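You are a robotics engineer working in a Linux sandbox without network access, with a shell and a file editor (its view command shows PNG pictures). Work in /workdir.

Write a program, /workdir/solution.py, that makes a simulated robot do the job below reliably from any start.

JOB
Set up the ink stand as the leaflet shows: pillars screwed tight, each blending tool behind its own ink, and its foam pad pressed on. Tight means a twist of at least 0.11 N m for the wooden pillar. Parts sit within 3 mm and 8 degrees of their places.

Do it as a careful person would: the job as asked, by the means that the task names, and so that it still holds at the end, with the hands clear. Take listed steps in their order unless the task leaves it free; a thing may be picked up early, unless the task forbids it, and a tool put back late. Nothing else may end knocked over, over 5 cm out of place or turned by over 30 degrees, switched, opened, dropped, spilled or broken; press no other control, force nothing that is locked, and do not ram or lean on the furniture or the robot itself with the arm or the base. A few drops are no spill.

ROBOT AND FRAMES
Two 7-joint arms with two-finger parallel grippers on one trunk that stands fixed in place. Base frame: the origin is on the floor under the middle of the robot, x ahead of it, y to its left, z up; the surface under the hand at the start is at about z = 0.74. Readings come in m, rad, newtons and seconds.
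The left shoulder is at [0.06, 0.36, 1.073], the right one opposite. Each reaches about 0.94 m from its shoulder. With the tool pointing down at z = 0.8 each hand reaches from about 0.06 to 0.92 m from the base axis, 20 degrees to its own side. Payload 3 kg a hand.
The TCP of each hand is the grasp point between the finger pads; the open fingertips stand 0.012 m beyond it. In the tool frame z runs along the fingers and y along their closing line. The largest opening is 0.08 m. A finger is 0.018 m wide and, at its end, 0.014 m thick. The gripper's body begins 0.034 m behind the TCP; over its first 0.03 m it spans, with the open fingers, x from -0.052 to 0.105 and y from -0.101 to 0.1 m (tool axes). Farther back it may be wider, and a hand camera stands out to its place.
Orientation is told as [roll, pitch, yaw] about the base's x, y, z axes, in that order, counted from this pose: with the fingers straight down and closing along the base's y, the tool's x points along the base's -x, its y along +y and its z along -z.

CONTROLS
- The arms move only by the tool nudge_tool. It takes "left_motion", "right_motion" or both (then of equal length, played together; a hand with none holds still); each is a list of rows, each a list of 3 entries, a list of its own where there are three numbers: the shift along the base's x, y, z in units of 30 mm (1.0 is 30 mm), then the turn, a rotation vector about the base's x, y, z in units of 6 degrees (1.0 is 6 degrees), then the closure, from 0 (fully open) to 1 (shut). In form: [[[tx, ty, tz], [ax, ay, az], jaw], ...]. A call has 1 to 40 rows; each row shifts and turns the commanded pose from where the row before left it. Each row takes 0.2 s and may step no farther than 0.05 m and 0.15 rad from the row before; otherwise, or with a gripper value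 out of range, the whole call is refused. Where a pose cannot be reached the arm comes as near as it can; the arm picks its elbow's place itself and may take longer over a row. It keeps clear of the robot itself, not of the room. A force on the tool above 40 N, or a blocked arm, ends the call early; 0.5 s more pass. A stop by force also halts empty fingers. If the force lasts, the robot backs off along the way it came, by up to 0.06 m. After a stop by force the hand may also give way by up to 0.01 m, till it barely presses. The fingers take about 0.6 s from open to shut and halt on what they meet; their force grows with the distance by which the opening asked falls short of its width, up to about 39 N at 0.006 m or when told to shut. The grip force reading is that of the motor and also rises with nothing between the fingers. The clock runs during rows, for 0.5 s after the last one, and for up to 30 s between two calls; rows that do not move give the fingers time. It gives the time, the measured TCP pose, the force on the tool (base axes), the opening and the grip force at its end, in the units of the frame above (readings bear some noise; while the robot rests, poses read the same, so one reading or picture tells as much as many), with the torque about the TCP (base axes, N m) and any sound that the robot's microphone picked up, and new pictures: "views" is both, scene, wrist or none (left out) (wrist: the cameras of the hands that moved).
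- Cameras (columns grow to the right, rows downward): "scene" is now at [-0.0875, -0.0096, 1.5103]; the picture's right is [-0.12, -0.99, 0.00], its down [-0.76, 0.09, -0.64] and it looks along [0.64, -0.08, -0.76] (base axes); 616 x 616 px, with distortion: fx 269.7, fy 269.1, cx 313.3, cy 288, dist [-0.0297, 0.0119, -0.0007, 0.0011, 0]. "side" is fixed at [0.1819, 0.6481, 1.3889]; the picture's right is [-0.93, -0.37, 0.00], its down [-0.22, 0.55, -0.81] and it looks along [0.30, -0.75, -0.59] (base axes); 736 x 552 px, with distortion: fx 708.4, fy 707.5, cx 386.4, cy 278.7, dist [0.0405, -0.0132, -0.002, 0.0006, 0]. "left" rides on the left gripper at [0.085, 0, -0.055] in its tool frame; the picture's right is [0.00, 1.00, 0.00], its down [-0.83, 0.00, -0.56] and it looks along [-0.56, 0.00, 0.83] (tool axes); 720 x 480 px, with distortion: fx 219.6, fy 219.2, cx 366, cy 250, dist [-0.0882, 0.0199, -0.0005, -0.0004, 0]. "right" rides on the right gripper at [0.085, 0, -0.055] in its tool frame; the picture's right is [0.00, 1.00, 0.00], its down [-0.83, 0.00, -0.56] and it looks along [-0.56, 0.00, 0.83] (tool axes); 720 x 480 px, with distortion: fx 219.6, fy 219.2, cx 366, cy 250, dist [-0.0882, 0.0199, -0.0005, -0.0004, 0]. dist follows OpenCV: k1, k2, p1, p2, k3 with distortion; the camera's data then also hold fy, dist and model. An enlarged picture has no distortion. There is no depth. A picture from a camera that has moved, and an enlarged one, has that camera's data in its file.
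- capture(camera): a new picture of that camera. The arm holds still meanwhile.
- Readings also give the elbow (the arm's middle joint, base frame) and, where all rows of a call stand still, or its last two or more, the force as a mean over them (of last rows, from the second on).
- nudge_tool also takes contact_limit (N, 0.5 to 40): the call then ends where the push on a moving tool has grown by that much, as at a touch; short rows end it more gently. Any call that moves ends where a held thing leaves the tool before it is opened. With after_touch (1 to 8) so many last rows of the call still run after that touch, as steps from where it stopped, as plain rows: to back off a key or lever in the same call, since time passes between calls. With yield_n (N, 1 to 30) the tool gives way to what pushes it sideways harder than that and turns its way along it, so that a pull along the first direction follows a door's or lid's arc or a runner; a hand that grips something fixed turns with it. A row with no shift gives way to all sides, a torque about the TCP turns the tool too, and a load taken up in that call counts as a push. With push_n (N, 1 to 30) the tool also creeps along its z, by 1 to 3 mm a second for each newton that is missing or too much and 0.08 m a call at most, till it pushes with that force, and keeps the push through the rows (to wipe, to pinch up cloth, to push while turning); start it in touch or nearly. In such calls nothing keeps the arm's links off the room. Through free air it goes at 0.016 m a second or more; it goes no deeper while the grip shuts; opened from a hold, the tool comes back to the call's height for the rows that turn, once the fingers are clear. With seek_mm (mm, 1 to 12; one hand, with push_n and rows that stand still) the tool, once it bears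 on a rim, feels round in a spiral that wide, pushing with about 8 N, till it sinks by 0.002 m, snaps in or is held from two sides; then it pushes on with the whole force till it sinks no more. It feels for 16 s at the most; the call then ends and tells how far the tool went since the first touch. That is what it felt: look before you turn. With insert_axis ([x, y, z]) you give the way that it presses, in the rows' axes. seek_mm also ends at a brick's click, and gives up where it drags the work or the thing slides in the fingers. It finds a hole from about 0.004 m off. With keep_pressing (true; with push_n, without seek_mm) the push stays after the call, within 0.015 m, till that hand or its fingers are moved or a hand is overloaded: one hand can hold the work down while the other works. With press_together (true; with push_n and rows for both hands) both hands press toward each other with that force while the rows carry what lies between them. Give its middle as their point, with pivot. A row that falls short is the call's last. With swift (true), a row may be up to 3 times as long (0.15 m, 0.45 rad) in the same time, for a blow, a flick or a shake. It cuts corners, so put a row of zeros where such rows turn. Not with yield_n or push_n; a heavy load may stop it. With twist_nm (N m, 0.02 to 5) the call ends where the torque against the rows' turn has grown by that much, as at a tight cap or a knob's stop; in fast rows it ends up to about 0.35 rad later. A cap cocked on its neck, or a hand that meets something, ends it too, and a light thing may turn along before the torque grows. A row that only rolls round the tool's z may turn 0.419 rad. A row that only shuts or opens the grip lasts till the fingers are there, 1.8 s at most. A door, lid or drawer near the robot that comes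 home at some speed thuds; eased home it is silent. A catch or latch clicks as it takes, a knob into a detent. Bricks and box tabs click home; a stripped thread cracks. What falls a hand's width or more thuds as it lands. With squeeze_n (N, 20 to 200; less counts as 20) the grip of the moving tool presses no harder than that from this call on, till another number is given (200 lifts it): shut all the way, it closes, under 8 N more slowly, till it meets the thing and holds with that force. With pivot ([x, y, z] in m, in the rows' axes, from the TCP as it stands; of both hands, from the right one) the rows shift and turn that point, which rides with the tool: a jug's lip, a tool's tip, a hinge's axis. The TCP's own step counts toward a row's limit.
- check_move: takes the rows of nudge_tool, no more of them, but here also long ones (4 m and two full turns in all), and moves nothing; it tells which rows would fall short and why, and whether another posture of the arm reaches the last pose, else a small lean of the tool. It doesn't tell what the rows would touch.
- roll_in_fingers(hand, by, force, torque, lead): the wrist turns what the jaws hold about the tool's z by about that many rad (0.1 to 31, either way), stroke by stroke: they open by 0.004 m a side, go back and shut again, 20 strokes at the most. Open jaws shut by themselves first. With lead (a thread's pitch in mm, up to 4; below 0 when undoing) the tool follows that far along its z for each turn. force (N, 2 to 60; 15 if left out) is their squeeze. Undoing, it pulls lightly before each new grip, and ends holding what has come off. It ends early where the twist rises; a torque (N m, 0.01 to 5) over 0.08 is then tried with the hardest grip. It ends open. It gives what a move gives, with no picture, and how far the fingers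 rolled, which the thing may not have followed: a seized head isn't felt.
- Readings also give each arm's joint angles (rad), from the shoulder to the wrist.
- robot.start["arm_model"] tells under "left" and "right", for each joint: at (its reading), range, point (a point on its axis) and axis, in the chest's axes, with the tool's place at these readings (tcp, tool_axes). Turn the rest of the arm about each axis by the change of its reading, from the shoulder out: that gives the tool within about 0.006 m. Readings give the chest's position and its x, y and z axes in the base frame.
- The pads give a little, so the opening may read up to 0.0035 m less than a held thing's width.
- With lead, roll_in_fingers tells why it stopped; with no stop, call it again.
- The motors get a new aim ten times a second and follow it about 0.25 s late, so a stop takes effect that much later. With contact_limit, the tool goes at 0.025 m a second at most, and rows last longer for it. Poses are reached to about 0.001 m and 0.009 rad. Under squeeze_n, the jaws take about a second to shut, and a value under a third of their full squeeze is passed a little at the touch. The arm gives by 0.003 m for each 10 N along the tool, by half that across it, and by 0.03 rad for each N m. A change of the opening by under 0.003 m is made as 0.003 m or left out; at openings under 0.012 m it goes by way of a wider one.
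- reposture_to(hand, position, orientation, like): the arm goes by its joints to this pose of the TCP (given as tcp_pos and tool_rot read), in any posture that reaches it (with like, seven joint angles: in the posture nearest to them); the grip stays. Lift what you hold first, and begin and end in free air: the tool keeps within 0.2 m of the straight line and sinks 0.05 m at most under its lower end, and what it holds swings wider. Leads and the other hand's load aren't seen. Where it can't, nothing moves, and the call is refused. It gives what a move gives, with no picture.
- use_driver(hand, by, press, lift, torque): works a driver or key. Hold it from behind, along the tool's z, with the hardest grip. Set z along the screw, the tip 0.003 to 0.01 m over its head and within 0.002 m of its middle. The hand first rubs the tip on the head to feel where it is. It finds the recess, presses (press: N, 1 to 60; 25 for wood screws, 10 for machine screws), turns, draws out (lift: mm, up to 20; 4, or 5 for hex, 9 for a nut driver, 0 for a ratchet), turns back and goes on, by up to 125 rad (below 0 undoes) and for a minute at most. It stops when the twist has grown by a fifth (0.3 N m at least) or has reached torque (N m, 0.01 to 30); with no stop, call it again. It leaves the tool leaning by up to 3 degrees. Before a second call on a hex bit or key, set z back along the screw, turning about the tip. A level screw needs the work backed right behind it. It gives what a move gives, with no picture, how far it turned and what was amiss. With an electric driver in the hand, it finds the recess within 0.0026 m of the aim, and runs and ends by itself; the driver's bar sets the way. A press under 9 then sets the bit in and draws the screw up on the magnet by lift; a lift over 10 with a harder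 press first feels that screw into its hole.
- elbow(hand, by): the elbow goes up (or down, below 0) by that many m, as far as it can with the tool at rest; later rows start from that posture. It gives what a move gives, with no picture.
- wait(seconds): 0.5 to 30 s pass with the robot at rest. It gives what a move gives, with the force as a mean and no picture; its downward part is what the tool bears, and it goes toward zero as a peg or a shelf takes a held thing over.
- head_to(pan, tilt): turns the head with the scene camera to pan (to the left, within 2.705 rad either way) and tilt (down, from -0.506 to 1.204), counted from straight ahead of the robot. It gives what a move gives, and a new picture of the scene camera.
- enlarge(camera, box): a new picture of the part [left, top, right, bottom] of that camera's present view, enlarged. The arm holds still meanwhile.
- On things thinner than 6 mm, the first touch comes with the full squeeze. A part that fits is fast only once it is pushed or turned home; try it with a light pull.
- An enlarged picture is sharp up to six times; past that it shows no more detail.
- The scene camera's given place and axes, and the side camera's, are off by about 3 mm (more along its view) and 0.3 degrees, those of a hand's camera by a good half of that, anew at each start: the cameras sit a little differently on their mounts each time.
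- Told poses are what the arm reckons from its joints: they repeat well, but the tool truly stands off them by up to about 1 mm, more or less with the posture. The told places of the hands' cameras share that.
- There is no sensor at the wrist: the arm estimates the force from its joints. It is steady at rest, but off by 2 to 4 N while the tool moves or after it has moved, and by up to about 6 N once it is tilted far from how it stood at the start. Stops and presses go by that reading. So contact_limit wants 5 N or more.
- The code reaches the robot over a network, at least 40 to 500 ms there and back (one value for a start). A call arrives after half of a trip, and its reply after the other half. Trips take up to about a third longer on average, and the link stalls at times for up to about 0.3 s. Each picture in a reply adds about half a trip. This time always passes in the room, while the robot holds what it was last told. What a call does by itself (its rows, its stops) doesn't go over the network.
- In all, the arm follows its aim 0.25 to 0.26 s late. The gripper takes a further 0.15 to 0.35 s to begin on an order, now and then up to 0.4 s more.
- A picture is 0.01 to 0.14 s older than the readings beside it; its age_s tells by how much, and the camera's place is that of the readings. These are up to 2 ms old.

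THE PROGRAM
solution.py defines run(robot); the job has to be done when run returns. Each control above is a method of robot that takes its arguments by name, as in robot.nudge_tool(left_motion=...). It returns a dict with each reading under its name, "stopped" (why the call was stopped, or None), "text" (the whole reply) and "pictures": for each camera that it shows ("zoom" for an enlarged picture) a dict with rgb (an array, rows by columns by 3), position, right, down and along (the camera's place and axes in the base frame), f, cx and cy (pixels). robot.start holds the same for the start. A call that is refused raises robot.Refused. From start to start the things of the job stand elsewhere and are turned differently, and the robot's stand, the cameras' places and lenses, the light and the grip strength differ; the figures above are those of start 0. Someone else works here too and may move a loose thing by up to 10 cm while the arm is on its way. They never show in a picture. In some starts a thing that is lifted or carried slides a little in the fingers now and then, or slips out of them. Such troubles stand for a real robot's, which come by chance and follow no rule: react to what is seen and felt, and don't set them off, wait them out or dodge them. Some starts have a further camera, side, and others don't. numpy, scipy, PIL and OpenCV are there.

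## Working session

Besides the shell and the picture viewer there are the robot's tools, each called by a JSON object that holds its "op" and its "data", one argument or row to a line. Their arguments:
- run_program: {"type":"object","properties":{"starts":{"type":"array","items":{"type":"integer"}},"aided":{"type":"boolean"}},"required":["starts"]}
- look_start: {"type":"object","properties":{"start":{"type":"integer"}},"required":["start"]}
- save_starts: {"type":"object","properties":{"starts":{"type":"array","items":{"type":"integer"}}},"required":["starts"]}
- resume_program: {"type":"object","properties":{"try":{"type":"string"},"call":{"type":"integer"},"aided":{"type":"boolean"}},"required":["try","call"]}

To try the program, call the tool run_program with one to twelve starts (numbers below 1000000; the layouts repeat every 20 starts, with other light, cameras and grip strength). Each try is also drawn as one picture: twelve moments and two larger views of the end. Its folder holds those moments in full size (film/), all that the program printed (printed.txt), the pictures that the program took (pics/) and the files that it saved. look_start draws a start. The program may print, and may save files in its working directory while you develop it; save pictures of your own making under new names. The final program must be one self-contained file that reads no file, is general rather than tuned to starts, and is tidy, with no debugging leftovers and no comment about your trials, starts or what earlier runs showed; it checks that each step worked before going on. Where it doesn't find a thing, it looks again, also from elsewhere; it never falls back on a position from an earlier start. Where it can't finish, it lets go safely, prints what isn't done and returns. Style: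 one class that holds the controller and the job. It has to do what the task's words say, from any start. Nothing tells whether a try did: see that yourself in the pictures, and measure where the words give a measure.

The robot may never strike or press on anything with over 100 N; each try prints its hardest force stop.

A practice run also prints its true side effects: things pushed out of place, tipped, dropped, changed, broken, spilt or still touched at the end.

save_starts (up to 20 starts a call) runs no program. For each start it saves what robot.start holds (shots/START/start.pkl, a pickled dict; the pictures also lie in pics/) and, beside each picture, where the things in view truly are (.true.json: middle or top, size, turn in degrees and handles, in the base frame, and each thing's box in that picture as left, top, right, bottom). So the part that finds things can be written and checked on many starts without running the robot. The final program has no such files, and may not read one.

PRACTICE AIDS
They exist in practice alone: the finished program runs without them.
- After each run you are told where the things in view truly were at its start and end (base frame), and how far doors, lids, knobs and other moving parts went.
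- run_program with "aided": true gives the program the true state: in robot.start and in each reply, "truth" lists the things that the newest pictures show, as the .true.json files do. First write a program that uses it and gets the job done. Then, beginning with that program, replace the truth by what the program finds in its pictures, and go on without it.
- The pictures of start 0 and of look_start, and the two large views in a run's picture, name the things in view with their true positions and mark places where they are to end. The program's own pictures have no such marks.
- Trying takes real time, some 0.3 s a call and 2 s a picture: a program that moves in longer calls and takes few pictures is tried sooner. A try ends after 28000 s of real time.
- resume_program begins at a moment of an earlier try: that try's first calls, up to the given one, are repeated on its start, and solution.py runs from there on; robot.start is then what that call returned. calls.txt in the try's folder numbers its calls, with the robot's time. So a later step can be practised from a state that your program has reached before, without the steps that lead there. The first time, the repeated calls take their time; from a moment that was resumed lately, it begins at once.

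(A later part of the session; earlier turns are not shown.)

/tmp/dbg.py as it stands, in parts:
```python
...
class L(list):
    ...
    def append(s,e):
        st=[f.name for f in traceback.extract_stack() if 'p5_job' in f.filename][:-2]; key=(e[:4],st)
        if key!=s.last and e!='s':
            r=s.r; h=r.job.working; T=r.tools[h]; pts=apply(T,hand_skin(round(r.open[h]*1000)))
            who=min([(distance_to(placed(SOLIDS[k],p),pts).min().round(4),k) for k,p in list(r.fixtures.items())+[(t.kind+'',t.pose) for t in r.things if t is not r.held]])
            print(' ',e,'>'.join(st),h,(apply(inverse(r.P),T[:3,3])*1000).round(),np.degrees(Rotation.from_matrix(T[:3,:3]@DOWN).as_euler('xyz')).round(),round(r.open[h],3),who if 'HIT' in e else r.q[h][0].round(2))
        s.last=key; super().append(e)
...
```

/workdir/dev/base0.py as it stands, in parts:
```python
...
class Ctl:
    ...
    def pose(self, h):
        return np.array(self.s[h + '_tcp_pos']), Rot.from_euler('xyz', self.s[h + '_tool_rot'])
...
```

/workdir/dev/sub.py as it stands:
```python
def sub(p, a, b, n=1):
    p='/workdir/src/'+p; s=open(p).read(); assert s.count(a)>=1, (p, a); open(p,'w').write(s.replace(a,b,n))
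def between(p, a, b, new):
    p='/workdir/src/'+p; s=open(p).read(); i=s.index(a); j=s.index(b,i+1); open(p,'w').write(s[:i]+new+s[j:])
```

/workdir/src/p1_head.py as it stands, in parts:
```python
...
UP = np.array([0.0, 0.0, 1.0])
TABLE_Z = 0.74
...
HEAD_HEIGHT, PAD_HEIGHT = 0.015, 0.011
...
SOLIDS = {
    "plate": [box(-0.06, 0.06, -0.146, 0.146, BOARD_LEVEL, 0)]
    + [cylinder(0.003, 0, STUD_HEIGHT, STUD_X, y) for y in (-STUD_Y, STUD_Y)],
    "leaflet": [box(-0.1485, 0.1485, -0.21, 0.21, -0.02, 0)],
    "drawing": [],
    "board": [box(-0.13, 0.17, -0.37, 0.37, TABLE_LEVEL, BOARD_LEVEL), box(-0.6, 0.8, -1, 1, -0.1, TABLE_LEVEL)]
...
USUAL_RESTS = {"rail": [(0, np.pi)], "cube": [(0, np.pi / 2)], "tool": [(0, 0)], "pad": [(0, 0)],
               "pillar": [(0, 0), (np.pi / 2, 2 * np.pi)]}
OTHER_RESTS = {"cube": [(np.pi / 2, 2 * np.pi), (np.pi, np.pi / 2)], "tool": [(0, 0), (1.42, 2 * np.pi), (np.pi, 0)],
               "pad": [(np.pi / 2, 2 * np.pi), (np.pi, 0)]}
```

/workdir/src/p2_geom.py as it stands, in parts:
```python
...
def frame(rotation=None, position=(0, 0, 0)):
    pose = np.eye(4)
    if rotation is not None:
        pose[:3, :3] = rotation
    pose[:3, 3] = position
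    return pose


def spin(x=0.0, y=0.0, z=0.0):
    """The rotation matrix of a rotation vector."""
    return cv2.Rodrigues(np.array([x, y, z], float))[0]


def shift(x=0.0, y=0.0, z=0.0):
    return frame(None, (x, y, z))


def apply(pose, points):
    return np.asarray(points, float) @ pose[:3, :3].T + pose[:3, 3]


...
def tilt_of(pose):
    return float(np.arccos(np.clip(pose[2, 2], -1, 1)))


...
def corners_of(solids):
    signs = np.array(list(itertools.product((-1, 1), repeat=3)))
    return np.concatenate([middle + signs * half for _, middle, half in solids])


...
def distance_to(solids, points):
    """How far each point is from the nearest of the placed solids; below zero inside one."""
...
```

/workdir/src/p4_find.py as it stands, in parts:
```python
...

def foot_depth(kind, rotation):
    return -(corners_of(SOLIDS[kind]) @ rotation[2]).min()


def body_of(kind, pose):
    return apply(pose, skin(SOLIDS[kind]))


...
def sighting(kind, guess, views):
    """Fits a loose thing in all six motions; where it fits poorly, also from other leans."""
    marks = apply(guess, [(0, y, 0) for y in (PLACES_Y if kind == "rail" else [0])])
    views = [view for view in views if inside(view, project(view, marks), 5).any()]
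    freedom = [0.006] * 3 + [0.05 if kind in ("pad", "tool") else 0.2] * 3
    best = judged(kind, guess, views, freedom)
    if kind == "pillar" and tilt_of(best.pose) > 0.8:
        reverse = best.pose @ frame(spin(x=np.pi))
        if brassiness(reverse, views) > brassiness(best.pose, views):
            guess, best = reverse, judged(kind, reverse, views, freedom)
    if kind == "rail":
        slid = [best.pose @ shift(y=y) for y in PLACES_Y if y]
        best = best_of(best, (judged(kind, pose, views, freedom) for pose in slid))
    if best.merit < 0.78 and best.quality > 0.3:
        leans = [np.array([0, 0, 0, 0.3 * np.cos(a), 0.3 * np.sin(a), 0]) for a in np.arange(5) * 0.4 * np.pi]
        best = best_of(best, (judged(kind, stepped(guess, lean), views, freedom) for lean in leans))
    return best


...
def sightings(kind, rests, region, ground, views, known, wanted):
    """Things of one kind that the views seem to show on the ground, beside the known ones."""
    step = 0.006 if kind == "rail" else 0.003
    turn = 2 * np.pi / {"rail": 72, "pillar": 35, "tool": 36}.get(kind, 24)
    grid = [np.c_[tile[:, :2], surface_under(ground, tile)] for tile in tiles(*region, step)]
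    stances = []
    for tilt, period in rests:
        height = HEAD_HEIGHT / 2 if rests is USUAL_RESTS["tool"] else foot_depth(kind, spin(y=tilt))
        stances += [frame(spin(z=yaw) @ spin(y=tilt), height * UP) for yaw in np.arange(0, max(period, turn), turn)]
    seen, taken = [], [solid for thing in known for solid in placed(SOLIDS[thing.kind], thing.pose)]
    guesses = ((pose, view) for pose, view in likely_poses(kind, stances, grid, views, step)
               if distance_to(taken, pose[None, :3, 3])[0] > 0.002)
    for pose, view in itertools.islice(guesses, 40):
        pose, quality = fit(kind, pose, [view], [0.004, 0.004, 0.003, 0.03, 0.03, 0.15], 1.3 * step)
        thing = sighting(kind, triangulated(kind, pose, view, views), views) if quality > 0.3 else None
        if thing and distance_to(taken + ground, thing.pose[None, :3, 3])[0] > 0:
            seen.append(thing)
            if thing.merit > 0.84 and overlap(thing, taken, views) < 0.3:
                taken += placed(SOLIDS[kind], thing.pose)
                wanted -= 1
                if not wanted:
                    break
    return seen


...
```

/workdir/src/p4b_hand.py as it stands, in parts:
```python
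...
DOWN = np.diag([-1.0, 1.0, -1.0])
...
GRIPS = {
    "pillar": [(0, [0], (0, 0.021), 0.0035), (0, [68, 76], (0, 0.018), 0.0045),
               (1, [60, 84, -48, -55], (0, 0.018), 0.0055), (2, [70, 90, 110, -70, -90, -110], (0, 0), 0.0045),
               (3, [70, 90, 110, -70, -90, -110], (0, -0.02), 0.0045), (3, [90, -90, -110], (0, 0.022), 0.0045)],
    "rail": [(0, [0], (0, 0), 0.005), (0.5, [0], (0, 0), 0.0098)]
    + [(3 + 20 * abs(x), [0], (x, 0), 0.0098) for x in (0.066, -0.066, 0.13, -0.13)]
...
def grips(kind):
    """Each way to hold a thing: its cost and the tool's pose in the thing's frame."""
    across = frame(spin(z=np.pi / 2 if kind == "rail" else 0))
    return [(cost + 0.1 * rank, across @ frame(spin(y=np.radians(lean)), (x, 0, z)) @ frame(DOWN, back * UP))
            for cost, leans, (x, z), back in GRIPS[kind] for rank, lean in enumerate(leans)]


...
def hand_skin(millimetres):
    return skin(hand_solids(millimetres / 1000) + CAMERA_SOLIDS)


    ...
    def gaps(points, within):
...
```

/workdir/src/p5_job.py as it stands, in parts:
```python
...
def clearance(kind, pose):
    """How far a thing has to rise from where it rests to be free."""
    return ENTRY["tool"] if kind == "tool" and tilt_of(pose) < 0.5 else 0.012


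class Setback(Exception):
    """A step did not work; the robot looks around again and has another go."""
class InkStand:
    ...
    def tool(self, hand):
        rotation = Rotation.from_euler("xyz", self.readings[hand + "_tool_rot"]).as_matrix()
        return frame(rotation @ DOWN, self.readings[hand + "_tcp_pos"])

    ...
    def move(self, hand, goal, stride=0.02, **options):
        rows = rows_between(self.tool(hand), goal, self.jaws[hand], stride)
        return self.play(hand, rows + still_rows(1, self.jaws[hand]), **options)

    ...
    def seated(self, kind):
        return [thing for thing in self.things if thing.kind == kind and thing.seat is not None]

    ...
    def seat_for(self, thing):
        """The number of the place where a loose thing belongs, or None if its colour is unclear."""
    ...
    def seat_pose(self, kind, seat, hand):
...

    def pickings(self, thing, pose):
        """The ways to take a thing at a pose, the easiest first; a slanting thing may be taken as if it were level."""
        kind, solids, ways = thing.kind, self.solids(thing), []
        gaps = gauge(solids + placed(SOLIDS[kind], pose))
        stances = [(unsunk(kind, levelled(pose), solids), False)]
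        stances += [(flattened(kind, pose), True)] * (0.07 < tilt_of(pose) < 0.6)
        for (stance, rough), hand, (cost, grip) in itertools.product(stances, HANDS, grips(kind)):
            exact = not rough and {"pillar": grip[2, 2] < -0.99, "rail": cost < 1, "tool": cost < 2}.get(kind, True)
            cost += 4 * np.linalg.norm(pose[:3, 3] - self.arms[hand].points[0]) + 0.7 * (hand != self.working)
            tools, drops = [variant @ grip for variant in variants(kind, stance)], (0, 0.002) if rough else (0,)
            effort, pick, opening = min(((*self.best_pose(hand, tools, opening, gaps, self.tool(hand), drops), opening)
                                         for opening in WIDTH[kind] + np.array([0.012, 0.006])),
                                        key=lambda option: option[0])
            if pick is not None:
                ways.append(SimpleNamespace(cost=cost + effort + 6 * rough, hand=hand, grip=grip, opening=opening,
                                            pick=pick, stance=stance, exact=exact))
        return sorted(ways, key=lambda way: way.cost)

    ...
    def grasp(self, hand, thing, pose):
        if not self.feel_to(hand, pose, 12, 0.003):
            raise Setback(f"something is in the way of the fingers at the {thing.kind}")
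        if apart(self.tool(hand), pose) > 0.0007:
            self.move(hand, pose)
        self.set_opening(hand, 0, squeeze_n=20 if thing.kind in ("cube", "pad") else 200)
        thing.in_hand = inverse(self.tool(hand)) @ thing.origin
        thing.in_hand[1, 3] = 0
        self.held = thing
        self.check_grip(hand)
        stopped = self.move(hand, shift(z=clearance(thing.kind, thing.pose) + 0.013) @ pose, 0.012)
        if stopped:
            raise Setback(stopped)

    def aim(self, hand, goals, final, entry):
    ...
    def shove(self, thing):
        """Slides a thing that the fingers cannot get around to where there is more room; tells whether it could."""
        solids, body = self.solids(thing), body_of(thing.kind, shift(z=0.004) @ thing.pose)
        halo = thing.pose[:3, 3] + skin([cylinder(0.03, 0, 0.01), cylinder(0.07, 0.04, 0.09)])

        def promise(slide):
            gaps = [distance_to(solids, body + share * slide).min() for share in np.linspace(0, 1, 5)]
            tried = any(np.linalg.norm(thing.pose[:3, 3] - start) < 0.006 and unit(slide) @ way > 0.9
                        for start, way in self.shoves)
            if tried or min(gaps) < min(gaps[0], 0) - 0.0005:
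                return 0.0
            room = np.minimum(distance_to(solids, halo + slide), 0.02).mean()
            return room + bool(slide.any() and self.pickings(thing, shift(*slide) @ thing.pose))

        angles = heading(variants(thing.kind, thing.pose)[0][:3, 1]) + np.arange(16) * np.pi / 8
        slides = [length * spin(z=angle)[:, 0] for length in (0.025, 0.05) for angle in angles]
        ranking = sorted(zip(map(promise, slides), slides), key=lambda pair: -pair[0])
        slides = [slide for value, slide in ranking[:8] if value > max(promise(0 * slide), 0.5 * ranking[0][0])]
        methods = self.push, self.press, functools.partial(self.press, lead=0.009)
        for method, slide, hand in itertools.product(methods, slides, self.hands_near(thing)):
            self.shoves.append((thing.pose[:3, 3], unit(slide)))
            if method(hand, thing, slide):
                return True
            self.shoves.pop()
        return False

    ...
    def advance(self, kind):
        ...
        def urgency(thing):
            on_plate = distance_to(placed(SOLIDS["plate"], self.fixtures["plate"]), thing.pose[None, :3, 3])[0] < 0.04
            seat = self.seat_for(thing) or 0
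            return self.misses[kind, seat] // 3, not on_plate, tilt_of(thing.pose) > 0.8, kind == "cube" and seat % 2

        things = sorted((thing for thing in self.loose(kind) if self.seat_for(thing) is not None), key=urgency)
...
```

```bash
cd /workdir; export OMP_NUM_THREADS=1
timeout 280 python dev/t_survey.py 045_start41:432 045_start41:$(grep -a survey runs/045_start41/trace.txt | sed -n '6p' | sed 's/^\[//; s/ .*//') 045_start49:later 045_start43:later | cut -c1-230
PYTHONPATH=dev python - <<'E'
from sub import *
sub('p1_head.py','''OTHER_RESTS = {"cube": [(np.pi / 2, 2 * np.pi), (np.pi, np.pi / 2)], "tool": [(0, 0), (1.42, 2 * np.pi), (np.pi, 0)],
               "pad": [(np.pi / 2, 2 * np.pi), (np.pi, 0)]}''','''OTHER_RESTS = {"cube": [(np.pi / 2, 2 * np.pi), (np.pi, np.pi / 2)], "pad": [(np.pi / 2, 2 * np.pi), (np.pi, 0)],
               "tool": [(0, 0), (1.0, 2 * np.pi), (1.42, 2 * np.pi), (1.8, 2 * np.pi), (np.pi, 0)]}''')
sub('p4_find.py','''def foot_depth(kind, rotation):
    return -(corners_of(SOLIDS[kind]) @ rotation[2]).min()
''','''def foot_depth(kind, rotation, solids=None):
    """How far below its middle a thing reaches, with all its solids or the first few."""
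    return -(corners_of(SOLIDS[kind][:solids]) @ rotation[2]).min()
''')
sub('p4_find.py','''        height = HEAD_HEIGHT / 2 if rests is USUAL_RESTS["tool"] else foot_depth(kind, spin(y=tilt))
''','''        height = foot_depth(kind, spin(y=tilt), 1 if tilt or rests is USUAL_RESTS["tool"] else None)
''')
sub('p4_find.py','''    freedom = [0.006] * 3 + [0.05 if kind in ("pad", "tool") else 0.2] * 3
''','''    freedom = [0.006] * 3 + [0.05 if kind == "pad" or kind == "tool" and tilt_of(guess) < 0.5 else 0.2] * 3
''')
sub('p4_find.py','''        if thing and distance_to(taken + ground, thing.pose[None, :3, 3])[0] > 0:
''','''        if thing and distance_to(taken + ground, thing.pose[None, :3, 3])[0] > 0 \\
                and body_of(kind, thing.pose)[:, 2].min() > TABLE_Z - 0.012:
''')
sub('p4b_hand.py','''    return [(cost + 0.1 * rank, across @ frame(spin(y=np.radians(lean)), (x, 0, z)) @ frame(DOWN, back * UP))
            for cost, leans, (x, z), back in GRIPS[kind] for rank, lean in enumerate(leans)]
''','''    ways = [(cost + 0.1 * rank, across @ frame(spin(y=np.radians(lean)), (x, 0, z)) @ frame(DOWN, back * UP))
            for cost, leans, (x, z), back in GRIPS[kind] for rank, lean in enumerate(leans)]
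    by_the_faces = frame(spin(y=np.pi / 2)) @ frame(spin(z=np.pi / 2) @ DOWN, 0.021 * UP)
    return ways + [(3, by_the_faces)] * (kind == "tool")
''')
sub('p5_job.py','''    def pickings(self, thing, pose):
''','''    def way_out(self, kind, pose, tool):
        """The shift that frees a thing: up from where it rests and, where it reaches under the rail, out from there."""
        rail, rise = self.seat_pose("rail", 0, "right"), (clearance(kind, pose) + 0.013) * UP
        body = apply(inverse(rail), body_of(kind, pose))
        if not self.seated("rail") or body[:, 2].max() > 0 or (np.abs(body[:, :2]) > [0.026, 0.148]).any(1).all():
            return rise
        side = np.sign(apply(inverse(rail), tool[:3, 3])[0])
        return rise + side * rail[:3, 0] * (0.028 - (side * body[:, 0]).min())

    def pickings(self, thing, pose):
''')
sub('p5_job.py','''            if pick is not None:
                ways.append(SimpleNamespace(cost=cost + effort + 6 * rough, hand=hand, grip=grip, opening=opening,
                                            pick=pick, stance=stance, exact=exact))
''','''            if pick is None:
                continue
            out = self.way_out(kind, stance, pick)
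            if not out[:2].any() or gaps(apply(shift(*out) @ pick, hand_skin(40)), 0.002).min() > 0.0009:
                ways.append(SimpleNamespace(cost=cost + effort + 6 * rough, hand=hand, grip=grip, opening=opening,
                                            pick=pick, stance=stance, exact=exact))
''')
sub('p5_job.py','''        stopped = self.move(hand, shift(z=clearance(thing.kind, thing.pose) + 0.013) @ pose, 0.012)
        if stopped:
            raise Setback(stopped)
''','''        out = self.way_out(thing.kind, thing.origin, pose)
        stopped = self.move(hand, shift(z=out[2]) @ pose, 0.012)
        if out[:2].any() and not stopped:
            stopped = self.move(hand, shift(*out) @ pose, contact_limit=10)
            thing.origin = shift(*(self.tool(hand) - pose)[:2, 3]) @ thing.origin
        if stopped:
            raise Setback(stopped)
''')
sub('p5_job.py','''        methods = self.push, self.press, functools.partial(self.press, lead=0.009)
''','''        methods = [self.push] * (thing.kind != "tool") + [self.press, functools.partial(self.press, lead=0.009)]
''')
sub('p5_job.py','''            seat = self.seat_for(thing) or 0
            return self.misses[kind, seat] // 3, not on_plate, tilt_of(thing.pose) > 0.8, kind == "cube" and seat % 2
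''','''            seat, lying = self.seat_for(thing) or 0, tilt_of(thing.pose) > 0.8
            return self.misses[kind, seat] // 3, not on_plate, lying != (kind == "tool"), kind == "cube" and seat % 2
''')
E
echo ---- after; timeout 280 python dev/t_survey.py 045_start41:432 045_start41:$(grep -a survey runs/045_start41/trace.txt | sed -n '6p' | sed 's/^\[//; s/ .*//') 045_start49:later 045_start43:later | cut -c1-230
```

```text
045_start41 432 MISS green blending tool[69, 98, 3]t58
045_start41 633 MISS green blending tool[69, 98, 3]t58
045_start49 477 PHANTOM pad m0.85 h123 [111, 41, -10] t1; PHANTOM tool m0.61 hNone [81, 115, -13] t2; PHANTOM tool m0.59 h12 [54, 94, 9] t164; MISS brown foam pad[-36, 272, -12]t0; MISS green blending tool[110, 40, 15]t180; MISS r
045_start43 398 PHANTOM tool m0.57 hNone [81, 57, -11] t17; MISS green blending tool[61, 59, 7]t107
045_start43 470 PHANTOM pad m0.84 hNone [-29, 0, 16] t1; PHANTOM tool m0.57 hNone [142, 191, 22] t82; MISS green blending tool[61, 59, 7]t107; MISS yellow foam pad[-19, 211, -12]t0
10 surveys; seconds [51. 63.] lowest merits [0.57 0.57 0.59 0.78 0.79 0.81 0.81 0.82]
---- after
045_start41 432 MISS green blending tool[69, 98, 3]t58
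045_start41 633 MISS green blending tool[69, 98, 3]t58
045_start49 477 PHANTOM pad m0.85 h123 [111, 41, -10] t1; PHANTOM tool m0.62 hNone [-36, 272, -14] t163; MISS brown foam pad[-36, 272, -12]t0; MISS green blending tool[110, 40, 15]t180
```

```bash
cd /workdir && ls && wc -l src/*.py solution.py dev/final_044.py && ls runs 2>/dev/null | tail -5; ls dev
```

```text
data
dev
pics
runs
shots
solution.py
src
src_v1
src_v2
src_v3
src_v3pre
src_v4
src_v5
start0
   122 src/p1_head.py
   120 src/p2_geom.py
   191 src/p3_vision.py
   289 src/p4_find.py
   201 src/p4b_hand.py
   847 src/p5_job.py
   126 src/p6_dev.py
  1898 solution.py
  1750 dev/final_044.py
  5544 total
044_start93
045_start41
045_start43
045_start47
045_start49
armtry.py
base0.py
brief.sh
build.py
ev.sh
ev2.py
final_036.py
final_038.py
final_044.py
lib.py
mkworld.py
mock.py
mont.py
on_level.py
show.py
sub.py
t_acc.py
t_cam.py
t_drop.py
t_end.py
t_end2.py
t_find.py
t_leaf.py
t_margin.py
t_model.py
t_model2.py
t_over.py
t_pad.py
t_plan.py
t_state.py
t_survey.py
tr.sh
util.py
x_att.py
x_att2.py
x_att3.py
x_drop.py
x_pull.py
```

```bash
cd /workdir && cat src/p1_head.py src/p2_geom.py
```

```text
"""Sets up the ink stand as its leaflet shows, with two arms and their cameras.

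Poses are 4 x 4 matrices in the base frame, lengths are metres and angles radians.
Things are found by fitting the edges of their known shapes to enlarged pictures.
"""
import collections
import contextlib
import functools
import itertools
from types import SimpleNamespace

import cv2
import numpy as np
from numpy.linalg import inv as inverse
from scipy.spatial.transform import Rotation

HANDS = ("left", "right")
SIDE = {"left": 1.0, "right": -1.0}
UP = np.array([0.0, 0.0, 1.0])
TABLE_Z = 0.74

# The parts in the leaflet's order, and what each is put on.
COUNT = {"pillar": 2, "rail": 1, "cube": 5, "tool": 5, "pad": 5}
HOST = {"pillar": "plate", "rail": "plate", "cube": "plate", "tool": "rail", "pad": "tool"}

# The kit, in the frame of the base plate: middle of its top, x from the pockets to the studs.
TABLE_LEVEL, BOARD_LEVEL, RACK_LEVEL, LEAFLET_LEVEL = -0.028, -0.018, 0.044, 0.109
STUD_X, STUD_Y, STUD_HEIGHT = 0.030, 0.128, 0.012
POCKET_X, POCKET_HALF, POCKET_DEPTH = -0.032, 0.01675, 0.007
PLACES_Y = (0.088, 0.044, 0.0, -0.044, -0.088)
PILLAR_LENGTH, PIN_LENGTH = 0.0664, 0.015
RAIL_THICKNESS = 0.008
HEAD_HEIGHT, PAD_HEIGHT = 0.015, 0.011
DRAWING_SCALE = 0.3135


def box(x0, x1, y0, y1, z0, z1):
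    low, high = np.array([x0, y0, z0]), np.array([x1, y1, z1])
    return "box", (low + high) / 2, np.abs(high - low) / 2


def cylinder(radius, z0, z1, x=0.0, y=0.0):
    return "cylinder", np.array([x, y, (z0 + z1) / 2]), np.array([radius, radius, (z1 - z0) / 2])


SOLIDS = {
    "plate": [box(-0.06, 0.06, -0.146, 0.146, BOARD_LEVEL, 0)]
    + [cylinder(0.003, 0, STUD_HEIGHT, STUD_X, y) for y in (-STUD_Y, STUD_Y)],
    "leaflet": [box(-0.1485, 0.1485, -0.21, 0.21, -0.02, 0)],
    "drawing": [],
    "board": [box(-0.13, 0.17, -0.37, 0.37, TABLE_LEVEL, BOARD_LEVEL), box(-0.6, 0.8, -1, 1, -0.1, TABLE_LEVEL)]
    + [box(0.103, 0.157, y - 0.008, y + 0.008, BOARD_LEVEL, -0.007) for y in (-0.06, 0.06)]
    + [box(0.034 * i, 0.068 * i, 0.122 * j, 0.155 * j, BOARD_LEVEL, -0.007) for i in (-1, 1) for j in (-1, 1)],
    "rack": [box(-0.057, 0.057, -0.077, 0.077, BOARD_LEVEL - RACK_LEVEL, 0)],
    "pillar": [cylinder(0.012, -0.0325, 0.0325), cylinder(0.0028, 0.0325, 0.0325 + PIN_LENGTH)],
    "rail": [box(-0.02, 0.02, -0.142, 0.142, -0.004, 0.004)],
    "cube": [box(-0.0158, 0.0158, -0.0158, 0.0158, -0.0098, 0.0098)],
    "tool": [cylinder(0.0148, -0.0075, 0.0075), cylinder(0.0059, -0.034, -0.0075),
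             cylinder(0.0074, -0.053, -0.034), cylinder(0.004, -0.059, -0.053)],
    "pad": [cylinder(0.0147, -0.0055, 0.0047)],
}

# Edges to look for. The last figure is 1 where the inside is the brighter side, -1 where it is
# the darker one and 0 where any change of colour will do.
#   rect: x, y, z, half x, half y     ring: x, y, z, radius
#   flanks: z0, z1, radius            corners: z0, z1, half side
EDGES = {
    "plate": [("rect", 0, 0, 0, 0.06, 0.146, 1)]
    + [("rect", POCKET_X, y, 0, POCKET_HALF, POCKET_HALF, -1) for y in PLACES_Y],
    "leaflet": [("rect", 0, 0, 0, 0.1485, 0.21, 1)]
    + [("rect", x, y, 0, 0.0645, 0.0492, 1) for x in (-0.074, 0.057) for y in 0.1005 * np.arange(-1.5, 2)],
    "drawing": [("rect", 0, 0, 0, 0.06 * DRAWING_SCALE, 0.146 * DRAWING_SCALE, -1)]
    + [("ring", x * DRAWING_SCALE, y * DRAWING_SCALE, 0, 0.016 * DRAWING_SCALE, 0)
       for x in (STUD_X, POCKET_X) for y in PLACES_Y],
    "rack": [("rect", 0, 0, 0, 0.057, 0.077, 1)],
    "pillar": [("flanks", -0.031, 0.031, 0.012, 0), ("ring", 0, 0, -0.0325, 0.012, 0),
               ("ring", 0, 0, 0.0332, 0.012, 0), ("flanks", 0.0335, 0.0435, 0.0028, 0)],
    "rail": [("rect", 0, 0, 0.004, 0.02, 0.142, 0)]
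    + [("ring", 0, y, 0.004, 0.008, -1) for y in PLACES_Y]
    + [("ring", 0, y, 0.004, 0.0033, -1) for y in (-STUD_Y, STUD_Y)],
    "cube": [("ring", 0, 0, 0.01, 0.0124, 1), ("ring", 0, 0, 0.01, 0.0113, -1),
             ("rect", 0, 0, 0.01, 0.0135, 0.0135, 0), ("rect", 0, 0, 0.0097, 0.0157, 0.0157, 0),
             ("rect", 0, 0, 0.001, 0.016, 0.016, -1), ("rect", 0, 0, -0.0097, 0.0158, 0.0158, 0),
             ("corners", -0.009, 0.009, 0.0157, 0)],
    "tool": [("ring", 0, 0, 0.0075, 0.0146, 0), ("ring", 0, 0, -0.0075, 0.0147, 0),
             ("flanks", -0.007, 0.006, 0.0147, 0), ("flanks", -0.029, -0.022, 0.0059, -1),
             ("flanks", -0.049, -0.042, 0.0074, -1), ("ring", 0, 0, -0.059, 0.004, -1)],
    "pad": [("ring", 0, 0, 0.0047, 0.0149, 0), ("ring", 0, 0, 0, 0.0149, 0),
            ("ring", 0, 0, -0.0055, 0.0147, 0), ("flanks", -0.005, 0.004, 0.0148, 0)],
}

# Lines on the surfaces along which a thing shows each of its colours.
PAINTS = {
    "plate": {"white": [("rect", 0.025, 0, 0, 0.025, 0.11, 0)]},
    "leaflet": {"white": [("rect", 0, 0, 0, 0.14, 0.2, 0)]},
    "drawing": {},
    "rack": {"wood": [("rect", 0, 0, 0, 0.05, 0.07, 0)]},
    "pillar": {"wood": [("ring", 0, 0, z, 0.012, 0) for z in (-0.02, 0, 0.02)] + [("ring", 0, 0, 0.0325, 0.008, 0)],
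               "brass": [("ring", 0, 0, z, 0.0028, 0) for z in (0.037, 0.04, 0.042, 0.044)]
               + [("ring", 0, 0, 0.0475, 0.001, 0)]},
    "rail": {"white": [("rect", 0, 0, 0.004, 0.014, 0.115, 0)]},
    "cube": {"ink": [("ring", 0, 0, 0.01, 0.007, 0), ("rect", 0, 0, 0.0055, 0.016, 0.016, 0)],
             "white": [("rect", 0, 0, -0.0055, 0.016, 0.016, 0), ("ring", 0, 0, -0.01, 0.01, 0)]},
    "tool": {"ink": [("ring", 0, 0, z, 0.0148, 0) for z in (-0.003, 0.001)],
             "black": [("ring", 0, 0, 0.0075, 0.009, 0)], "dark": [("ring", 0, 0, -0.045, 0.0074, 0)]},
    "pad": {"ink": [("ring", 0, 0, 0.0047, 0.011, 0), ("ring", 0, 0, 0.002, 0.015, 0)],
            "foam": [("ring", 0, 0, 0.0047, 0.012, 0)],
            "grey": [("ring", 0, 0, -0.0055, 0.009, 0)]},
}

# The ranges of hue, saturation and brightness that a colour keeps in any light.
INKS = {"red": (-10, 11), "brown": (17, 31), "yellow": (39, 56), "green": (66, 150), "blue": (205, 250)}
SHADES = {"white": [(-60, 300), (0, 0.22), (60, 300)], "black": [(-60, 300), (0, 0.25), (0, 90)],
          "grey": [(-60, 300), (0, 0.25), (60, 230)], "wood": [(28, 44), (0.25, 0.62), (80, 300)],
          "brass": [(33, 52), (0.45, 1), (80, 300)], "ink": [(-60, 300), (0.22, 1), (15, 300)],
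          "foam": [(-60, 300), (0.3, 1), (70, 300)], "dark": [(-60, 300), (0, 1), (0, 90)]}

# How each kind of thing may lie: its tilt, and the turn after which it looks the same again.
USUAL_RESTS = {"rail": [(0, np.pi)], "cube": [(0, np.pi / 2)], "tool": [(0, 0)], "pad": [(0, 0)],
               "pillar": [(0, 0), (np.pi / 2, 2 * np.pi)]}
OTHER_RESTS = {"cube": [(np.pi / 2, 2 * np.pi), (np.pi, np.pi / 2)], "pad": [(np.pi / 2, 2 * np.pi), (np.pi, 0)],
               "tool": [(0, 0), (1.0, 2 * np.pi), (1.42, 2 * np.pi), (1.8, 2 * np.pi), (np.pi, 0)]}


# ---------------------------------------------------------------- geometry

def frame(rotation=None, position=(0, 0, 0)):
    pose = np.eye(4)
    if rotation is not None:
        pose[:3, :3] = rotation
    pose[:3, 3] = position
    return pose


def spin(x=0.0, y=0.0, z=0.0):
    """The rotation matrix of a rotation vector."""
    return cv2.Rodrigues(np.array([x, y, z], float))[0]


def shift(x=0.0, y=0.0, z=0.0):
    return frame(None, (x, y, z))


def apply(pose, points):
    return np.asarray(points, float) @ pose[:3, :3].T + pose[:3, 3]


def unit(vector):
    return vector / np.maximum(np.linalg.norm(vector, axis=-1, keepdims=True), 1e-12)


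def wrap(angle):
    return (angle + np.pi) % (2 * np.pi) - np.pi


def heading(vector):
    return float(np.arctan2(vector[1], vector[0]))


def swing(start, end):
    """The rotation vector of the shortest turn from one direction to another."""
    axis = np.cross(start, end)
    return unit(axis) * np.arctan2(np.linalg.norm(axis), np.dot(start, end))


def tilt_of(pose):
    return float(np.arccos(np.clip(pose[2, 2], -1, 1)))


def levelled(pose, limit=0.07):
    """The pose without its tilt, where that is small enough to be ignored."""
    return stepped(pose, np.r_[0, 0, 0, swing(pose[:3, 2], UP)]) if tilt_of(pose) < limit else pose


def difference(pose, other):
    """The shift and the rotation vector that lead from other to pose."""
    turn = Rotation.from_matrix(pose[:3, :3] @ inverse(other[:3, :3])).as_rotvec()
    return np.r_[pose[:3, 3] - other[:3, 3], turn]


def stepped(pose, step):
    return frame(spin(*step[3:]) @ pose[:3, :3], pose[:3, 3] + step[:3])


def apart(pose, other):
    return float(np.linalg.norm(pose[:3, 3] - other[:3, 3]))


def placed(solids, pose):
    """Solids as (shape, transform into the solid's own frame, half sizes)."""
    return [(shape, inverse(pose @ shift(*middle)), half) for shape, middle, half in solids]


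def corners_of(solids):
    signs = np.array(list(itertools.product((-1, 1), repeat=3)))
    return np.concatenate([middle + signs * half for _, middle, half in solids])


def skin(solids):
    """Points all over the surfaces of the solids, closer together on the small ones."""
    points = []
    for shape, middle, half in solids:
        spacings = np.clip(0.4 * np.median(half), 0.005, (0.009, 0.02, 0.009) if shape == "box" else 0.02)
        ticks = [np.linspace(-1, 1, int(count) + 1) for count in np.ceil(2 * half / spacings)]
        grid = np.stack(np.meshgrid(*ticks), -1).reshape(-1, 3)
        grid = grid[np.abs(grid).max(1) == 1]
        if shape == "cylinder":
            grid[:, :2] = unit(grid[:, :2]) * np.abs(grid[:, :2]).max(1, keepdims=True)
        points.append(middle + grid * half)
    return np.concatenate(points)


def distance_to(solids, points):
    """How far each point is from the nearest of the placed solids; below zero inside one."""
    nearest = np.full(len(points), np.inf)
    for shape, into, half in solids:
        local = np.abs(apply(into, points))
        if shape == "box":
            out = local - half
        else:
            out = np.c_[np.hypot(local[:, 0], local[:, 1]), local[:, 2]] - half[1:]
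        outside = np.sqrt((np.maximum(out, 0) ** 2).sum(1))
        nearest = np.minimum(nearest, outside + np.minimum(out.max(1), 0))
    return nearest


def hidden(solids, points, eye, margin):
    """Which points have one of the placed solids, grown by margin, between them and the eye."""
    covered = np.zeros(len(points), bool)
    for shape, into, half in solids:
        start = apply(into, points)
        way = apply(into, eye) - start + 1e-12
        ends = np.stack([(-half - margin - start) / way, (half + margin - start) / way])
        enter, leave = ends.min(0), ends.max(0)
        if shape == "cylinder":
            a = (way[:, :2] ** 2).sum(1)
            b = (way[:, :2] * start[:, :2]).sum(1)
            c = (start[:, :2] ** 2).sum(1) - (half[0] + margin) ** 2
            root = np.sqrt(np.maximum(b * b - a * c, 0))
            enter[:, 0], leave[:, 0] = (-b - root) / a, (-b + root) / a
        covered |= np.maximum(enter.max(1), 0) < np.minimum(leave.min(1), 1)
    return covered
```

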